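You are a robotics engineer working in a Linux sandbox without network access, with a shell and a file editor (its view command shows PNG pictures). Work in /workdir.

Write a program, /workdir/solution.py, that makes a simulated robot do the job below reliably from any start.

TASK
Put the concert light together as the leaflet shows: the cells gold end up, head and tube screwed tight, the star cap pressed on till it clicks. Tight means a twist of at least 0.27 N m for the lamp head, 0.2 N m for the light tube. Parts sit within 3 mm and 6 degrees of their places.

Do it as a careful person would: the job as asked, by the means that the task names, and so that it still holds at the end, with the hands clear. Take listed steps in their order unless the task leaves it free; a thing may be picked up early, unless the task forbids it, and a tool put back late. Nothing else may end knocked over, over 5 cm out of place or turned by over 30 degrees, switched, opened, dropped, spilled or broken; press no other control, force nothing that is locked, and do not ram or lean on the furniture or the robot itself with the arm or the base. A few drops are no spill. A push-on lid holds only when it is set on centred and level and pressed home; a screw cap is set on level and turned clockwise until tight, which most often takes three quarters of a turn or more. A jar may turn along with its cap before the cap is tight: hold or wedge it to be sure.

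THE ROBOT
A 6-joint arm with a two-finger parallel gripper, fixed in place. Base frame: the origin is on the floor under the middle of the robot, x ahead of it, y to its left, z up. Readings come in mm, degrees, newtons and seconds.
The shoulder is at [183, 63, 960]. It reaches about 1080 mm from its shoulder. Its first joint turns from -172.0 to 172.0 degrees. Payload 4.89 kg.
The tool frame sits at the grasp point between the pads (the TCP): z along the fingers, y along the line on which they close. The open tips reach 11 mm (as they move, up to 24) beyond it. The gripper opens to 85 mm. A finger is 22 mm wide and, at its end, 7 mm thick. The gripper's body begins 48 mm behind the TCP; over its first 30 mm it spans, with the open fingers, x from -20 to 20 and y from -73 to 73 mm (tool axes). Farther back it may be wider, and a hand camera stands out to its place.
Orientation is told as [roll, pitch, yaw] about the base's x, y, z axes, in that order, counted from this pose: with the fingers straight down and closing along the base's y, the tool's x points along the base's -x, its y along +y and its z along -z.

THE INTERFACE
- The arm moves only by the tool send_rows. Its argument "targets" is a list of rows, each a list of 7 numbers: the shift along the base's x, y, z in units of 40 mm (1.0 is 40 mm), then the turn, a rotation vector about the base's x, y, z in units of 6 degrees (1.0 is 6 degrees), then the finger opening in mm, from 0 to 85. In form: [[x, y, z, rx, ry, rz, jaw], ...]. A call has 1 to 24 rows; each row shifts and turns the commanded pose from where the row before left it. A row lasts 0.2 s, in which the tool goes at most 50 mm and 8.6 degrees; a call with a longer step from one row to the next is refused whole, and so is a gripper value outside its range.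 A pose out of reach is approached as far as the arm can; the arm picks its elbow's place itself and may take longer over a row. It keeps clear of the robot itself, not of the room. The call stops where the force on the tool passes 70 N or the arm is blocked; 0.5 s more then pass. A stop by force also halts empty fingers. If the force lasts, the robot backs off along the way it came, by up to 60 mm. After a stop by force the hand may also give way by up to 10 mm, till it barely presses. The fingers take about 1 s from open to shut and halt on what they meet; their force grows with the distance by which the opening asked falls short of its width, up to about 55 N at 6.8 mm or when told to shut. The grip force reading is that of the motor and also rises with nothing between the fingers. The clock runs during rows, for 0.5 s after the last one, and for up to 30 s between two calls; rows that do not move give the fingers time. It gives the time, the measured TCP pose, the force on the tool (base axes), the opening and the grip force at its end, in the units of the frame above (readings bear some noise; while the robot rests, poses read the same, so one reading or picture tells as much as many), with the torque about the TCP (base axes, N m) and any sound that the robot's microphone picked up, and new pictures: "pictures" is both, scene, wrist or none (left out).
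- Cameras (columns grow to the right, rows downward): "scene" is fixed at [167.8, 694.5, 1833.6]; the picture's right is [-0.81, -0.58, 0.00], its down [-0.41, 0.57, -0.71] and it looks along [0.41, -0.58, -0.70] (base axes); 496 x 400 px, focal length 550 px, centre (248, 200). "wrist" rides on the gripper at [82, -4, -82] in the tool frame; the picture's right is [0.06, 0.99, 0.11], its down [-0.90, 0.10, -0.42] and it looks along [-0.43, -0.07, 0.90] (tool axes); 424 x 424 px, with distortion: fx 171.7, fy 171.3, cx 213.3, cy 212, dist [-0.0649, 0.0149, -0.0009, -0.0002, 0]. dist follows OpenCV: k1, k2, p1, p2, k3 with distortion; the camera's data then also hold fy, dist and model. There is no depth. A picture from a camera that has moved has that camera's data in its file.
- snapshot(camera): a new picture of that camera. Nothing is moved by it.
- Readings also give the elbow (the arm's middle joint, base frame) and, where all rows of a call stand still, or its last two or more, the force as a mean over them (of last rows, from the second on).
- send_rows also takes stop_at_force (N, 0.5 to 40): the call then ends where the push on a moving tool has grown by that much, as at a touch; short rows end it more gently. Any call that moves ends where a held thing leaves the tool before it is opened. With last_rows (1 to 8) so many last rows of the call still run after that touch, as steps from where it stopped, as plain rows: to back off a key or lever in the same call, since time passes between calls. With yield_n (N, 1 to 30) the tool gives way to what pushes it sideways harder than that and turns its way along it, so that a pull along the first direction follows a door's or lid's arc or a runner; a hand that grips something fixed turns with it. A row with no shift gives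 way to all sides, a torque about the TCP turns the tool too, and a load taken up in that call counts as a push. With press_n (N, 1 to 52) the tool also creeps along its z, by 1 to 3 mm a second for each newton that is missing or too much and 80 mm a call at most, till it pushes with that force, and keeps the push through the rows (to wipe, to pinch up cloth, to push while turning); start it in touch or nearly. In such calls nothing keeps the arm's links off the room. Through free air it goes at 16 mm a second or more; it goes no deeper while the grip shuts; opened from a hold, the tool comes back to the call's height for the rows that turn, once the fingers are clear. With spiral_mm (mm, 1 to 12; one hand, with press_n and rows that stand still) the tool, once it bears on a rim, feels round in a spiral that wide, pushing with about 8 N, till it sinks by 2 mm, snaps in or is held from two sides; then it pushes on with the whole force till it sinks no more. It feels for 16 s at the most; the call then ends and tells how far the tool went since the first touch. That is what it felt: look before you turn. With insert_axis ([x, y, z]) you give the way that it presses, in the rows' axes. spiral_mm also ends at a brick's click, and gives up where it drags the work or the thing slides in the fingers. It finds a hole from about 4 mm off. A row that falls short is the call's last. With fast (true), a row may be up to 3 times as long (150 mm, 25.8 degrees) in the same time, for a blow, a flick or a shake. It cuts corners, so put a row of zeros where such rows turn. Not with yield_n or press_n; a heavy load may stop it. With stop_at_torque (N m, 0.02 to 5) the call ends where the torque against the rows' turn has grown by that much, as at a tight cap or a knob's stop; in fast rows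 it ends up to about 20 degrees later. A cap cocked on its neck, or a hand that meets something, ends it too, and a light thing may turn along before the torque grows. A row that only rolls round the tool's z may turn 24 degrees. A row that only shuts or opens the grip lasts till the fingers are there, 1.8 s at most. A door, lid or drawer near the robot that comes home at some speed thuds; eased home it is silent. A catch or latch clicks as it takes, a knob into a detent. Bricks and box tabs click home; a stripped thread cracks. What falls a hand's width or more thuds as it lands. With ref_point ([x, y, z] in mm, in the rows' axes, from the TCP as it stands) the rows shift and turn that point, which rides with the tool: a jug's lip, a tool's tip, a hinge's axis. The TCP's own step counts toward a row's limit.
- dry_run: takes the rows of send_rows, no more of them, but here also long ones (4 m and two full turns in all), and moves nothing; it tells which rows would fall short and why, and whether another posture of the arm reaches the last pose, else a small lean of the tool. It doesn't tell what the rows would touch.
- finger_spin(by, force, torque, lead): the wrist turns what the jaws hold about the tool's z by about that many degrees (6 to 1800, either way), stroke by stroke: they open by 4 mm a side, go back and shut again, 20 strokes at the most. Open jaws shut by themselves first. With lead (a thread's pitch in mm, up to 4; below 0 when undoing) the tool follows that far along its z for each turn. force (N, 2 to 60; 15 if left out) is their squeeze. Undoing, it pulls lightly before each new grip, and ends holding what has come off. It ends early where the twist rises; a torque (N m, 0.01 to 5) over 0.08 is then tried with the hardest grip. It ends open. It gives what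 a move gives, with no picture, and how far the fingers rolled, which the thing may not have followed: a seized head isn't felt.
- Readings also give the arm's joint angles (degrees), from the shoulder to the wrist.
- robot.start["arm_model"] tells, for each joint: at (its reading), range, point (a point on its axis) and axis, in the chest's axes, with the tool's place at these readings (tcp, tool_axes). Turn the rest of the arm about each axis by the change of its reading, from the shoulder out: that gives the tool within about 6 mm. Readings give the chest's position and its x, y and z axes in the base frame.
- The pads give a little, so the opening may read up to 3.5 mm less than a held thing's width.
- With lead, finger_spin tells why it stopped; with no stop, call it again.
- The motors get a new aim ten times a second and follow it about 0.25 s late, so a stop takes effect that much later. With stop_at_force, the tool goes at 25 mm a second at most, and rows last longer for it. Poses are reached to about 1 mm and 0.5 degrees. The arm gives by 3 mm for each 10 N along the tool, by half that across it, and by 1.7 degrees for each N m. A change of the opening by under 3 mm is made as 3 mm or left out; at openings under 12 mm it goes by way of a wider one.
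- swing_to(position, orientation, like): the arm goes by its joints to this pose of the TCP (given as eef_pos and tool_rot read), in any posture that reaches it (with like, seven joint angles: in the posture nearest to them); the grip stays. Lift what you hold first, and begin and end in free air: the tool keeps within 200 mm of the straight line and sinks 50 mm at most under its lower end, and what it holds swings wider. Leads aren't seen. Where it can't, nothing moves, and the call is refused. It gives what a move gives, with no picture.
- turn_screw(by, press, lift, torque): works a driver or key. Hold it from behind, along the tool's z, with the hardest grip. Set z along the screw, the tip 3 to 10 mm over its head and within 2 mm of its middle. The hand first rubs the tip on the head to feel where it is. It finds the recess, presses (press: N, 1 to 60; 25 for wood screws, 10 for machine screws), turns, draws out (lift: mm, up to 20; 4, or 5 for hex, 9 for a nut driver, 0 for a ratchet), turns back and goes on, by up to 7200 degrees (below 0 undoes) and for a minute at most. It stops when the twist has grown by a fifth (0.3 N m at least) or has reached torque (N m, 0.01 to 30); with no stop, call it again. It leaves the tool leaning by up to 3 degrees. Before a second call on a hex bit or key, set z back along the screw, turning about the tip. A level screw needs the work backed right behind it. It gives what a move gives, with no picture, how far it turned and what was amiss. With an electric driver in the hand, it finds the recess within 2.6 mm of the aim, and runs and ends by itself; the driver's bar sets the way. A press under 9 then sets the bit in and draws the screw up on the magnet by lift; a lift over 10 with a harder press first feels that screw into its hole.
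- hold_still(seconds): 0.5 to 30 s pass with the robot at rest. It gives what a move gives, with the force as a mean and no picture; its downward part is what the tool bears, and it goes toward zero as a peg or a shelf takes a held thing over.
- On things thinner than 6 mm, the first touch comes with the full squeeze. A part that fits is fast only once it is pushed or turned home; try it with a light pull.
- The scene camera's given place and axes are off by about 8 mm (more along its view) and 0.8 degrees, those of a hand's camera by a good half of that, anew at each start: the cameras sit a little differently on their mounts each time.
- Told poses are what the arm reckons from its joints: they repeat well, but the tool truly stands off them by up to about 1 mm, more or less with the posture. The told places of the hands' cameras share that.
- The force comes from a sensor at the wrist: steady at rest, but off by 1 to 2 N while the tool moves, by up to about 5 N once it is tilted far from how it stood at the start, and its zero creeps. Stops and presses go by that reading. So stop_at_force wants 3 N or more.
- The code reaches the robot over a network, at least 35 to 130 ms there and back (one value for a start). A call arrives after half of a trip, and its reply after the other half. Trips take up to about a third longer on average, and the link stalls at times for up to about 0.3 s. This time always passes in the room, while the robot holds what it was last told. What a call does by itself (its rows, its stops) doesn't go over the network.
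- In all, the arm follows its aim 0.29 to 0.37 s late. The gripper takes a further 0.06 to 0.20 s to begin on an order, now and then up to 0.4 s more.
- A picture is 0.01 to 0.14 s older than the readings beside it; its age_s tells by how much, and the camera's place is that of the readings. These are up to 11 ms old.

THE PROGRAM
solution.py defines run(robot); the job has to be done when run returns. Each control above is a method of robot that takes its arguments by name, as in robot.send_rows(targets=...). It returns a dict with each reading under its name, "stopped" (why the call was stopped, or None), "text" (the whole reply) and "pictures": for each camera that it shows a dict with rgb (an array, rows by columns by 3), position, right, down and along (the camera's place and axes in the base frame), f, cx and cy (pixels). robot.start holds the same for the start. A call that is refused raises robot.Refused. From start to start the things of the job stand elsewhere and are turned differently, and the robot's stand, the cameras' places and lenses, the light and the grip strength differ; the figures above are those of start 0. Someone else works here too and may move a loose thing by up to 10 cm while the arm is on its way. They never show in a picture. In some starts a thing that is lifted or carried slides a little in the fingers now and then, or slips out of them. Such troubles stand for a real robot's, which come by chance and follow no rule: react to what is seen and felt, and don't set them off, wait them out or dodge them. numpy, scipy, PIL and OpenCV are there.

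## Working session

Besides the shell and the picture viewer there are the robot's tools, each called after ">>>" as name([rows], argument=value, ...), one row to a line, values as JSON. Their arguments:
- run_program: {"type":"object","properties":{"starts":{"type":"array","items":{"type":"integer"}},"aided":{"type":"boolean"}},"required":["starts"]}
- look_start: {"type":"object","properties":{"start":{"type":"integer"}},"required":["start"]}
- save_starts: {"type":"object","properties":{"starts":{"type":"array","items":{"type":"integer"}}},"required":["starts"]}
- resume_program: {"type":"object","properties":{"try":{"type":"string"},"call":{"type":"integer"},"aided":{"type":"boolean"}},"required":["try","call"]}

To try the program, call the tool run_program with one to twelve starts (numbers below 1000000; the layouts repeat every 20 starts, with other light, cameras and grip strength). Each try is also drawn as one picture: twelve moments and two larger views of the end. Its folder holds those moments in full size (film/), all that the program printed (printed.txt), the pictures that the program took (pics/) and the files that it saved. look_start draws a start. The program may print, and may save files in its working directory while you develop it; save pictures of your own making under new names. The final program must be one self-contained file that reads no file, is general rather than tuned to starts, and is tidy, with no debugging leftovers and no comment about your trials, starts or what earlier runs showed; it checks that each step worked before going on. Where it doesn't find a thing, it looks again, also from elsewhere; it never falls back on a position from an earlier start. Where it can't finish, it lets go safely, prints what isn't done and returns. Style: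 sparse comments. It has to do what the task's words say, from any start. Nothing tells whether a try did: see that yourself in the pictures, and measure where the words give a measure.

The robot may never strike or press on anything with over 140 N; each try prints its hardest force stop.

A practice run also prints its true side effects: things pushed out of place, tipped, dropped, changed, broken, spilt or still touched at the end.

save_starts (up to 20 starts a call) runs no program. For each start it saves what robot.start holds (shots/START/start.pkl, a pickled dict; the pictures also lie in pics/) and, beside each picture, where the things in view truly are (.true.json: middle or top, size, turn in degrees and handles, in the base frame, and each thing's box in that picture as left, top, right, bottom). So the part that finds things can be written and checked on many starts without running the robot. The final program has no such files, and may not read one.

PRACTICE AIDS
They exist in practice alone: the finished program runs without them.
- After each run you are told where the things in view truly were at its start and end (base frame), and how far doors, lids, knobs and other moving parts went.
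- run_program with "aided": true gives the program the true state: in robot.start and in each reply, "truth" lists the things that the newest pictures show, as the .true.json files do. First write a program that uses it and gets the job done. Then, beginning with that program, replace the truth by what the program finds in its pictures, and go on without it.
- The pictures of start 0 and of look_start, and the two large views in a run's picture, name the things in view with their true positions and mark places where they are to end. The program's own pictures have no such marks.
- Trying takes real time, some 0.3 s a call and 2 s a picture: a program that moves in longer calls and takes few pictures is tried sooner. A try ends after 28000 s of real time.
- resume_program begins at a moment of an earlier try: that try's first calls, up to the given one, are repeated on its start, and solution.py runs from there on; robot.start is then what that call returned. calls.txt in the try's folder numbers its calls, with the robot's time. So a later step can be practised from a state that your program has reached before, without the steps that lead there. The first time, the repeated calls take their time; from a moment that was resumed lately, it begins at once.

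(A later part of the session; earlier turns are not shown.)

View /workdir/pics/m1.png

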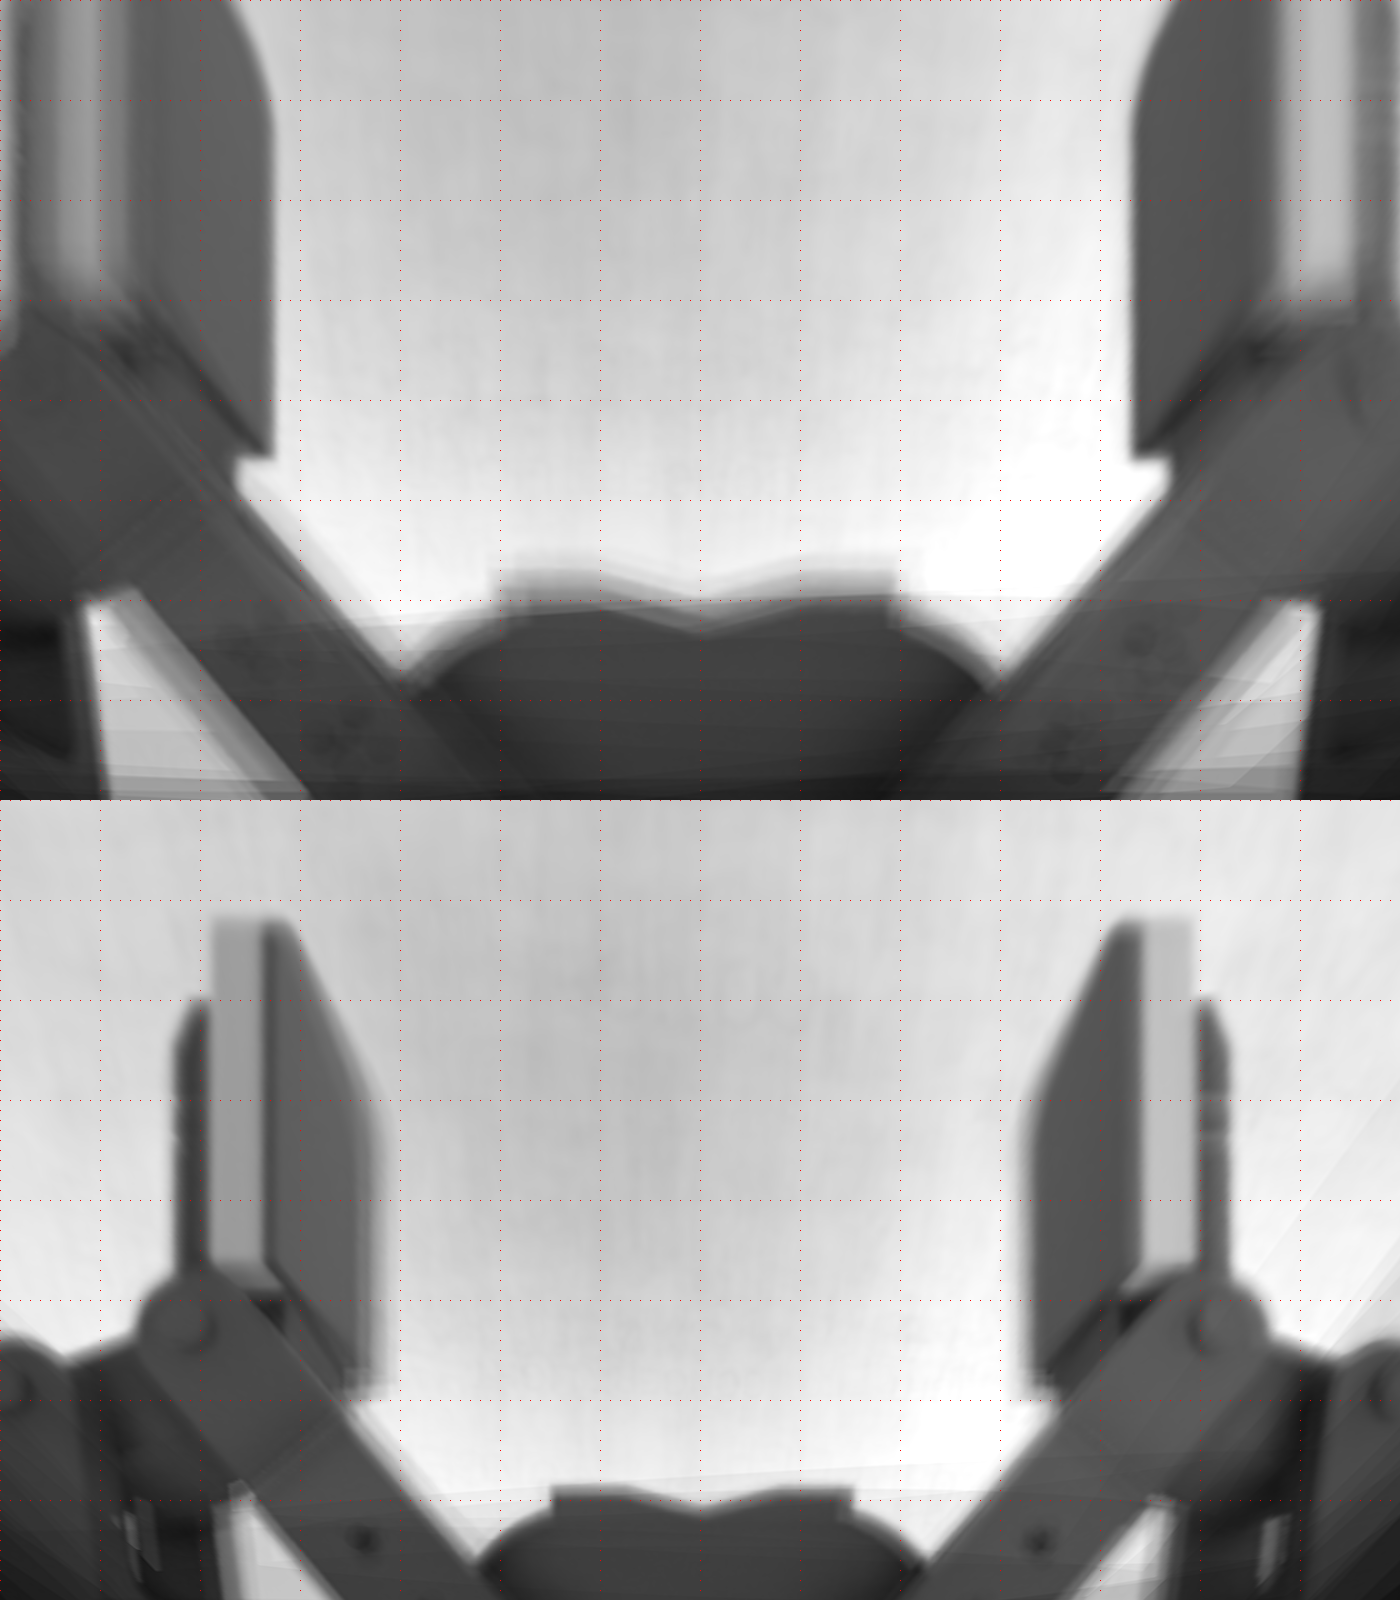

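```bash
cd /workdir && ls src dev && wc -l src/* && cat src/a_head.py src/b_arm.py
```

```text
dev:
ba0.py
base.py
cal1.py
crop.py
fing0.py
fing1.py
headtest.py
hooks.py
layouts.py
lib.py
mont.py
mounts.pkl
stub.py
summ.py
t1.py
t2.py
t3.py
t4.py
t5.py
t6.py
turns.py
undo.py
vis0.py

src:
a_head.py
b_arm.py
c_room.py
d_part.py
e_view.py
g_job.py
   60 src/a_head.py
  118 src/b_arm.py
   71 src/c_room.py
   98 src/d_part.py
  163 src/e_view.py
  267 src/g_job.py
  777 total
"""Puts the concert light together: cells, lamp head, glitter rod, light tube, star cap.

Lengths are in mm, angles in degrees. A pose is (x, y, z, lean about x, lean about y, yaw).
"""
from dataclasses import dataclass, replace
from functools import cached_property
from itertools import combinations

import cv2
import numpy as np
from numpy.linalg import norm
from scipy.optimize import least_squares
from scipy.sparse import coo_matrix
from scipy.sparse.csgraph import connected_components
from scipy.spatial import cKDTree
from scipy.spatial.transform import Rotation

UP = np.array([0.0, 0.0, 1.0])
DOWNWARD = np.diag([-1.0, 1.0, -1.0])


class Setback(Exception):
    """A step went wrong and may be tried again."""


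def turn(vector):
    return Rotation.from_rotvec(np.radians(vector)).as_matrix()


def heading(angle):
    angle = np.radians(angle)
    return np.stack([np.cos(angle), np.sin(angle), 0 * angle], -1)


def bearing(vector):
    return np.degrees(np.arctan2(vector[1], vector[0]))


def wrap(angle, near=0.0, period=360.0):
    return (angle - near + period / 2) % period - period / 2 + near


def unit(vectors):
    return vectors / np.maximum(norm(vectors, axis=-1, keepdims=True), 1e-9)


def pose(point, yaw, pitch=0.0, roll=0.0):
    """A positive pitch raises the camera's side of the hand."""
    lean = pitch * heading(yaw + 90) + roll * heading(yaw)
    return np.array([*point, lean[0], lean[1], yaw], float)


def axes(q):
    return turn([q[3], q[4], 0]) @ turn(UP * q[5]) @ DOWNWARD


def shifted(q, shift=(0, 0, 0), yaw=0.0):
    return q + np.array([*shift, 0, 0, yaw])


class Arm:
    """Straight moves, touches and the arm's kinematics."""

    def __init__(self, robot):
        self.robot = robot
        self.model = {k: np.array(v, float) for k, v in robot.start["arm_model"].items()}
        self.chest = np.array(robot.start["chest position"], float)
        self.jaw = min(85.0, robot.start["opening"])
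        self.read(robot.start)

    def read(self, reply):
        self.stopped, self.text = reply.get("stopped"), reply["text"]
        self.opening = reply["opening"]
        self.force, self.torque, self.joints, self.p = (
            np.array(reply[k], float) for k in ("contact_force", "torque", "joint angles", "eef_pos"))
        self.R = Rotation.from_euler("xyz", reply["tool_rot"], degrees=True).as_matrix() @ DOWNWARD
        side = np.cross(-UP, self.R[:, 2])
        lean = unit(side) * np.degrees(np.arctan2(norm(side), -self.R[2, 2]))
        yaw = wrap(bearing(-turn(-lean) @ self.R[:, 0]), self.joints[0] - self.joints[6])
        self.q = np.array([*self.p, lean[0], lean[1], yaw])
        return reply

    def send(self, steps, **options):
        rows = [[float(v) for v in (*np.divide(s[:3], 40), *np.divide(s[3:], 6), self.jaw)] for s in steps]
        for i in range(0, len(rows), 24):
            self.read(self.robot.send_rows(targets=rows[i:i + 24], **options))
            if self.stopped:
                break
        return self.stopped

    def follow(self, path, rest=1, **options):
        path = [self.q, *path]
        steps = [np.r_[b[:3] - a[:3], Rotation.from_matrix(axes(b) @ axes(a).T).as_rotvec(degrees=True)]
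                 for a, b in zip(path, path[1:])]
        return self.send(steps + [np.zeros(6)] * rest, **options)

    def move(self, goal, step=40.0, **options):
        way = goal - self.q
        n = int(max(norm(way[:3]) / step, (norm(way[3:5]) + abs(way[5])) / 8)) + 1
        return self.follow(np.linspace(self.q, goal, n + 1)[1:], **options)

    def settle(self, goal, within=0.25):
        """The arm stops a little differently each time, so it comes in anew until it stands close enough."""
        for k in range(1, 9):
            error = goal - self.q
            if norm(error[:2]) < within + 0.015 * k and abs(error[2]) < 0.8 and norm(error[3:5]) < 0.45:
                break
            aim = self.q + error / (1 if norm(error[:3]) > 1.2 else k)
            self.follow([shifted(aim, UP * 2 + heading(130.0 * k), 2), aim], rest=2)

    def lower(self, depth, step=2.5, force=5):
        n = int(depth / step) + 1
        return self.send([np.r_[-UP * depth / n, 0, 0, 0]] * n + [np.zeros(6)], stop_at_force=force)

    def lift(self, height, step=20.0):
        n = int(height / step) + 1
        return self.send([np.r_[UP * height / n, 0, 0, 0]] * n + [np.zeros(6)])

    def roll(self, angle, rate=20.0, **options):
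        """Turns about the tool's own axis, clockwise from above where the angle is positive."""
        n = int(np.ceil(abs(angle) / rate))
        return self.send([np.r_[0, 0, 0, self.R[:, 2] * angle / n]] * n, **options)

    def grip(self, jaw):
        self.jaw = float(np.clip(jaw, 0, 85))
        self.send([np.zeros(6)])

    def press(self, force, rows=6, **options):
        return self.send([np.zeros(6)] * rows, press_n=force, **options)

    def feel(self, readings=3):
        """Force and torque, each as a mean."""
        felt = []
        for _ in range(readings):
            self.read(self.robot.hold_still(seconds=0.5))
            felt.append([self.force, self.torque])
        return np.mean(felt, axis=0)

    def ease(self, zero):
        """Backs off by the arm's own give until it hardly pushes any more."""
        for _ in range(4):
            push = (self.force - zero) @ self.R
            if norm(push) < 4:
                break
            self.send([np.r_[self.R @ (push * [0.15, 0.15, 0.33]), 0, 0, 0], np.zeros(6)])

    def square(self, point):
        """The yaw that puts the last joint in the middle of its range."""
        way = (point[:3] - self.chest - self.model["point"][0])[:2]
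        offset = (self.model["tcp"] - self.model["point"][0]) @ self.model["axis"][1]
        return bearing(way) - np.degrees(np.arcsin(min(1.0, offset / norm(way))))

    def chain(self, joints):
        R, t, points, spindles = np.eye(3), self.chest, [], []
        for point, axis, angle in zip(self.model["point"], self.model["axis"], joints - self.model["at"]):
            points.append(R @ point + t)
            spindles.append(R @ axis)
            R = R @ turn(axis * angle)
            t = points[-1] - R @ point
        return np.array(points), np.array(spindles), R @ self.model["tcp"] + t, R @ self.model["tool_axes"].T

    def posture(self, q):
        """The joints' places at a pose and the least room left in their ranges, or None if out of reach."""
        first = self.square(q)
        joints = np.array([first, 10, 0, 105, 115, 90, first - q[5]])
        for _ in range(30):
            points, spindles, p, R = self.chain(joints)
            error = np.r_[(q[:3] - p) / 300, Rotation.from_matrix(axes(q) @ R.T).as_rotvec()]
            if norm(error) < 0.003:
                room = np.minimum(joints - self.model["range"][:, 0], self.model["range"][:, 1] - joints)
                room[2] = 70 - abs(joints[5] - 90)
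                return points, room.min()
            J = np.r_[np.cross(spindles, p - points).T / 300, spindles.T]
            change = np.degrees(J.T @ np.linalg.solve(J @ J.T + 1e-3 * np.eye(6), error))
            joints = joints + change * min(1.0, 20 / np.abs(change).max())
        return None
```

```bash
cd /workdir && cat src/c_room.py src/d_part.py src/e_view.py
```

```text
def reach_of_tips(opening):
    return float(np.interp(opening, [0, 20, 40, 60, 85], [23.5, 23.2, 21.8, 18.5, 11]))


def hand_boxes(opening):
    """The least and greatest corners, in tool axes, of the fingers, their links, the palm, wrist and camera."""
    half, tip = opening / 2, reach_of_tips(opening)
    finger = [(-11, 11, half, half + 8, tip - 16, tip), (-13, 13, half, half + 17, tip - 38, tip - 16),
              (-20, 20, half, half + 34, -48, tip - 38)]
    boxes = np.array(finger + [(a, b, -d, -c, e, f) for a, b, c, d, e, f in finger]
                     + [(-20, 20, -73, 73, -80, -44), (-62, 42, -45, 45, -200, -72), (40, 112, -28, 28, -125, -64)])
    return boxes[:, 0::2], boxes[:, 1::2]


class Room:
    """What stands on the table, as points that the hand and arm keep away from."""

    def __init__(self, arm):
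        self.arm = arm
        self.table = None
        self.solids = {}

    def clearance(self, q, opening, ignore=(), load=None):
        R, (low, high) = axes(q), hand_boxes(opening)
        cloud = np.concatenate([[[0, 0, 0]]] + [v for k, v in self.solids.items() if k not in ignore])
        local = (cloud - q[:3]) @ R
        local = local[norm(local + [0, 0, 80], axis=1) < 200, None]
        gaps = [norm(np.maximum(0, np.maximum(low - local, local - high)), axis=2).min(initial=60),
                q[2] + np.minimum(low * R[2], high * R[2]).sum(1)[6:].min() - self.table]
        posture = self.arm.posture(q)
        if posture is None or posture[1] < 3:
            return -1.0
        elbow, wrist, offset = posture[0][3:6]
        centre = q[:3] - 242 * R[:, 2]
        links = np.concatenate([np.linspace(elbow, wrist, 10), np.linspace(wrist, offset, 4),
                                np.linspace(offset, centre, 4)])
        tree = cKDTree(cloud)
        gaps += [tree.query(links)[0].min() - 62, links[:, 2].min() - 62 - self.table]
        if load is not None:
            gaps.append(tree.query(load @ R.T + q[:3])[0].min())
        return min(gaps)

    def lowest(self, poses, opening, gap, load=None):
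        """By how much these poses have to be raised for all of them to keep that gap."""
        for rise in range(0, 400, 10):
            if all(self.clearance(shifted(q, UP * rise), opening, (), load) >= gap for q in poses):
                return rise
        raise Setback("found no free way for the arm")

    def travel(self, goal, jaw=None, load=None):
        """Goes up, across on the lowest free slope, and down to a pose."""
        arm = self.arm
        jaw = arm.jaw if jaw is None else jaw
        way = goal - arm.q
        share = np.linspace(0, 1, int(norm(way[:2]) / 20 + norm(way[3:]) / 12) + 2)
        path = arm.q + share[:, None] * way
        path[1:-1, 2] = np.maximum(path[1:-1, 2], self.table + 85)
        floor = path[:, 2] + [self.lowest([q], max(jaw, arm.opening), 14, load) for q in path]
        starts = floor[0] + np.arange(0, 400, 10)
        ends = np.max((floor[1:] - np.outer(starts, 1 - share[1:])) / share[1:], axis=1)
        k = np.argmin(starts + ends + 0.5 * abs(starts - ends))
        start, end = path[0], path[-1]
        start[2], end[2] = starts[k], ends[k]
        legs = [start] * bool(start[2] > arm.p[2] + 3) + [end] + [goal] * bool(end[2] > goal[2] + 0.5)
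        for leg in legs:
            if leg is end:
                arm.jaw = jaw
            if arm.move(leg, step=40 if load is None else 30):
                raise Setback(f"the arm was stopped on its way ({arm.stopped})")


# At scale 1, from the foot up: where each section ends, its radius and its colour.
SECTIONS = {"cell": [(30.0, 5.2, "green"), (43.2, 5.2, "gold")],
            "rod": [(95.0, 7.9, "purple")],
            "head": [(34.0, 18.8, "pink"), (44.0, 13.5, "metal")],
            "tube": [(15.0, 16.6, "metal"), (108.0, 16.6, "lilac")],
            "cap": [(5.0, 13.5, "pink"), (18.0, 17.0, "pink")],
            "grip": [(78.0, 17.0, "white"), (90.0, 14.85, "black")]}
# The holes in a part's top: how many, how far off its axis, and their radius.
HOLES = {"grip": (3, 7.5, 5.65), "head": (1, 0.0, 8.5), "tube": (1, 0.0, 14.2)}


@dataclass
class Part:
    kind: str
    foot: np.ndarray
    axis: np.ndarray
    scale: float
    spin: float = 0.0
    sunk: float = 0.0

    @property
    def sections(self):
        ends = [0.0] + [s[0] * self.scale for s in SECTIONS[self.kind]]
        return [(a, b, s[1] * self.scale, s[2]) for a, b, s in zip(ends, ends[1:], SECTIONS[self.kind])]

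    @property
    def length(self):
        return self.sections[-1][1]

    @property
    def radius(self):
        return max(s[2] for s in self.sections)

    @property
    def top(self):
        return self.foot + self.axis * self.length

    @property
    def middle(self):
        return self.foot + self.axis * self.length / 2

    @property
    def lying(self):
        return abs(self.axis[2]) < 0.5

    def around(self, angles):
        u = unit(np.cross(UP if self.lying else [0, 1, 0], self.axis))
        return heading(angles)[..., :2] @ [u, np.cross(self.axis, u)]

    def holes(self):
        count, off, _ = HOLES.get(self.kind, (0, 0, 0))
        return self.top + self.around(self.spin + 120.0 * np.arange(count)) * off * self.scale

    def hull(self):
        ring = self.around(np.arange(0, 360, 20)) * self.radius
        return (np.linspace(self.foot, self.top, int(self.length / 7) + 2)[:, None] + ring).reshape(-1, 3)

    def carried(self, R, p):
        return replace(self, foot=R @ self.foot + p, axis=R @ self.axis)

    def varied(self, change):
        """Shifted, tilted about its middle, spun and scaled."""
        axis, scale = turn(change[3:6]) @ self.axis, self.scale + change[7]
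        foot = self.middle + change[:3] - axis * self.length / 2 * scale / self.scale
        return replace(self, foot=foot, axis=axis, scale=scale, spin=self.spin + change[6])

    def outline(self, eye):
        """Points on the rims and flanks as seen from there, and the way that the edge runs at each."""
        off = np.cross(self.axis, np.cross(eye - self.foot, self.axis))
        rims = [(centre, HOLES[self.kind][2] * self.scale) for centre in self.holes()]
        points, ways = [], []
        for a, b, radius, _ in self.sections:
            rims += [(self.foot + self.axis * h, radius) for h in (a, b)]
            near = min(0.9, radius / norm(off))
            heights = np.linspace(a, b, int((b - a) / self.scale / 2.5 + 2.1))[1:-1, None]
            for side in (-1, 1):
                out = near * unit(off) + side * np.sqrt(1 - near ** 2) * np.cross(self.axis, unit(off))
                points.append(self.foot + radius * out + heights * self.axis)
                ways.append(self.axis + 0 * heights)
        for centre, radius in rims:
            out = self.around(np.linspace(0, 360, int(2 * radius / self.scale + 10.15), endpoint=False))
            points.append(centre + radius * out)
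            ways.append(np.cross(self.axis, out))
        return np.concatenate(points), np.concatenate(ways)

    def hides(self, points, eye, margin):
        start, way = points - self.foot, unit(eye - points)
        height, climb = start @ self.axis, way @ self.axis + 1e-9
        start, way = start - np.outer(height, self.axis), way - np.outer(climb, self.axis)
        nearest = -(start * way).sum(1) / ((way * way).sum(1) + 1e-9)
        hidden = np.zeros(len(points), bool)
        for a, b, radius, _ in self.sections:
            low, high = np.sort([(a - height) / climb, (b - height) / climb], axis=0)
            t = np.clip(nearest, np.maximum(low, 0), high)
            hidden |= (high > 0.3) & (norm(start + t[:, None] * way, axis=1) < radius + margin)
        return hidden


def sample(image, pixels, how=cv2.INTER_LINEAR):
    grid = pixels.reshape(-1, *pixels.shape[-2:]).astype(np.float32)
    return cv2.remap(image, grid, None, how).reshape(pixels.shape[:-1] + image.shape[2:])


class View:
    """A picture of the hand's camera and the place from which it was taken."""

    def __init__(self, picture, arm, mount):
        self.rgb = np.ascontiguousarray(picture["rgb"], np.uint8)
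        self.K = np.array([[picture["f"], 0, picture["cx"]], [0, picture["fy"], picture["cy"]], [0, 0, 1]])
        self.dist = np.array(picture["dist"], float)
        self.told = np.array(picture["position"], float)
        self.told_frame = Rotation.from_matrix([picture[k] for k in ("right", "down", "along")]).as_matrix()
        self.p, self.R, self.opening = arm.p, arm.R, arm.opening
        self.remount(mount)

    def remount(self, mount):
        self.eye = self.told + mount[:3] @ self.told_frame
        self.frame = turn(mount[3:]).T @ self.told_frame
        self.free = np.ones(self.rgb.shape[:2], np.float32)
        for low, high in list(zip(*hand_boxes(self.opening)))[:7]:
            corners = np.array(np.meshgrid(*zip(low, high))).reshape(3, -1).T
            outline = self.project(corners @ self.R.T + self.p)
            cv2.fillConvexPoly(self.free, cv2.convexHull(outline.round().astype(np.int32)), 0)

    def project(self, points):
        x, y, z = np.moveaxis((points - self.eye) @ self.frame.T, -1, 0)
        z = np.maximum(z, np.hypot(x, y) / 2.2 + 1e-6)
        x, y = x / z, y / z
        k1, k2, p1, p2, k3 = self.dist
        r = x * x + y * y
        k = 1 + r * (k1 + r * (k2 + r * k3)) + 2 * (p1 * y + p2 * x)
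        return np.stack([x * k + p2 * r, y * k + p1 * r], -1) * self.K.diagonal()[:2] + self.K[:2, 2]

    def rays(self, pixels):
        """Directions in the camera's own axes."""
        flat = cv2.undistortPointsIter(pixels.reshape(-1, 1, 2).astype(float), self.K, self.dist, None, None, (3, 30, 1e-6))
        return unit(np.c_[flat[:, 0], np.ones(len(flat))])

    def edges(self, pixels, normals, reach):
        """The colour edges across a line of points: at which point, how far off it, how strong."""
        steps = np.arange(-reach - 1, reach + 1.01, 0.5)
        strip = sample(self.smooth, pixels[:, None] + steps[:, None] * normals[:, None], cv2.INTER_CUBIC)
        slope = norm(strip[:, 2:] - strip[:, :-2], axis=2)
        i, k = np.nonzero((slope[:, 1:-1] > slope[:, :-2]) & (slope[:, 1:-1] >= slope[:, 2:]))
        before, peak, after = slope[i, k], slope[i, k + 1], slope[i, k + 2]
        offset = steps[k + 2] + 0.25 * (after - before) / (2 * peak - before - after)
        contrast = (peak / (strip[i, k + 2].mean(1) + 40) / 0.13) ** 2
        return i, offset, contrast / (1 + contrast)

    @cached_property
    def smooth(self):
        return cv2.GaussianBlur(self.rgb.astype(np.float32), (0, 0), 0.7)

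    @cached_property
    def features(self):
        grey = cv2.cvtColor(self.rgb, cv2.COLOR_RGB2GRAY)
        grey = cv2.convertScaleAbs(grey, alpha=220 / np.percentile(grey, 99))
        sift = cv2.SIFT_create(900, 4, 0.025, 10, 1.3, enable_precise_upscale=True)
        spots, looks = sift.detectAndCompute(grey, cv2.erode(self.free, np.ones((7, 7))).astype(np.uint8))
        small = np.array([s.size < 9 for s in spots])
        return self.rays(np.array([s.pt for s in spots])[small]), unit(np.sqrt(looks[small]))


def calibrate(views, mount):
    """Finds how the camera truly sits on the hand, and the spots in the room by which that shows."""
    rays = [v.features[0] for v in views]
    first = np.cumsum([0] + [len(r) for r in rays])
    owner = np.repeat(np.arange(len(views)), np.diff(first))
    frames, eyes = np.array([v.told_frame for v in views])[owner], np.array([v.told for v in views])[owner]
    every = np.concatenate(rays)

    def tracks(slack):
        pairs = []
        for (i, a), (j, b) in combinations(enumerate(views), 2):
            likeness = a.features[1] @ b.features[1].T
            likeness[abs(unit(np.cross(rays[i] @ a.frame, a.eye - b.eye)) @ (rays[j] @ b.frame).T) > slack] = 0.8
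            match = likeness.argmax(1)
            second, best = 1 - np.sort(likeness, 1)[:, -2:].T
            good = (likeness.argmax(0)[match] == np.arange(len(match))) & (best < 0.5 * second) & (best < 0.08)
            pairs.append(np.c_[np.flatnonzero(good) + first[i], match[good] + first[j]])
        pairs = np.concatenate(pairs)
        return connected_components(coo_matrix((np.ones(len(pairs)), pairs.T), (len(every),) * 2))[1]

    def cross(mount, chosen):
        spot = np.unique(track[chosen], return_inverse=True)[1]
        way = np.einsum("ni,nij->nj", every[chosen] @ turn(mount[3:]).T, frames[chosen])
        eye = eyes[chosen] + mount[:3] @ frames[chosen]
        across = np.eye(3) - way[:, :, None] * way[:, None, :]
        depth = np.full(len(chosen), 200.0)
        for _ in range(2):
            total = coo_matrix(((200 / depth) ** 2, (spot, np.arange(len(spot)))))
            points = np.linalg.solve((total @ across.reshape(-1, 9)).reshape(-1, 3, 3) + 1e-9 * np.eye(3),
                                     (total @ np.einsum("nij,nj->ni", across, eye))[..., None])[..., 0]
            depth = np.maximum(((points[spot] - eye) * way).sum(1), 20)
        return np.einsum("nij,nj->ni", across, points[spot] - eye) * 190 / depth[:, None], spot, points

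    for slack, limits in ((0.05, (8, 2)), (0.008, (1.5, 1))):
        track = tracks(slack)
        linked = np.flatnonzero(np.bincount(track)[track] > 1)
        for limit in limits:
            miss, spot, _ = cross(mount, linked)
            kept = linked[np.bincount(spot, norm(miss, axis=1) > limit)[spot] == 0]
            mount = least_squares(lambda m: np.r_[cross(m, kept)[0].ravel(), m[:3] / 15], mount,
                                  loss="soft_l1", f_scale=limit / 6, x_scale=[1, 1, 1, 0.2, 0.2, 0.2], ftol=1e-5).x
        for view in views:
            view.remount(mount)
    _, spot, points = cross(mount, kept)
    return mount, points, np.bincount(spot)


def snap(views, lines, shown, freedom, reach):
    """Fits drawn lines to the edges in pictures. Gives the change and the share of the lines that lies on an edge.

    lines(view, change) gives pixels and their neighbours along the lines; each row of freedom is a likely change.
    """
    x = np.zeros(len(freedom))
    for widths in (np.geomspace(reach / 2, 0.6, 12), [0.8, 0.6, 0.5, 0.5, 0.5]):
        slopes, found, count = [], [], 0
        for view in views:
            pixels, ahead = lines(view, x @ freedom)
            seen = shown(view, x @ freedom)
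            normals = unit(ahead - pixels)[:, ::-1] * [1, -1]
            if seen.any():
                i, offset, strength = view.edges(pixels[seen], normals[seen], 2 * widths[0] + 0.5)
                found.append((i + count, offset, strength))
                slopes.append([((lines(view, x @ freedom + row / 20)[0] - pixels) * normals).sum(1)[seen] * 20 for row in freedom])
                count += seen.sum()
        if count < 20:
            return x @ freedom, 0.0
        i, offset, strength = (np.concatenate(c) for c in zip(*found))
        J, step = np.hstack(slopes).T[i], 0 * x
        for width in widths:
            weight = strength * np.exp(-0.5 * ((offset - J @ step) / width) ** 2)
            weight /= np.bincount(i, weight)[i] + 0.25
            step = np.linalg.solve((J.T * weight) @ J + np.eye(len(x)), J.T @ (weight * offset) - x)
        x = x + step
    return x @ freedom, weight.sum() / count


def fit(part, views, freedom, reach=6, others=()):
    def lines(view, change):
        points, ways = part.varied(change).outline(view.eye)
        return view.project(points), view.project(points + 0.2 * ways)

    def shown(view, change):
        now = part.varied(change)
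        points = now.outline(view.eye)[0]
        hidden = now.hides(points, view.eye, -0.15) | ((points - now.foot) @ now.axis < now.sunk - 0.01)
        for other in others:
            hidden |= other.hides(points, view.eye, 0.8)
        return ~hidden & (sample(view.free, view.project(points)) > 0.99)

    change, support = snap(views, lines, shown, freedom, reach)
    return part.varied(change), support


def loose(across=0.0, up=0.0, tilt=0.0, swing=0.0, spin=0.0, scale=0.0):
    rows = np.diag([across, across, up, tilt, tilt, swing, spin, scale])
    return rows[rows.any(1)]
```

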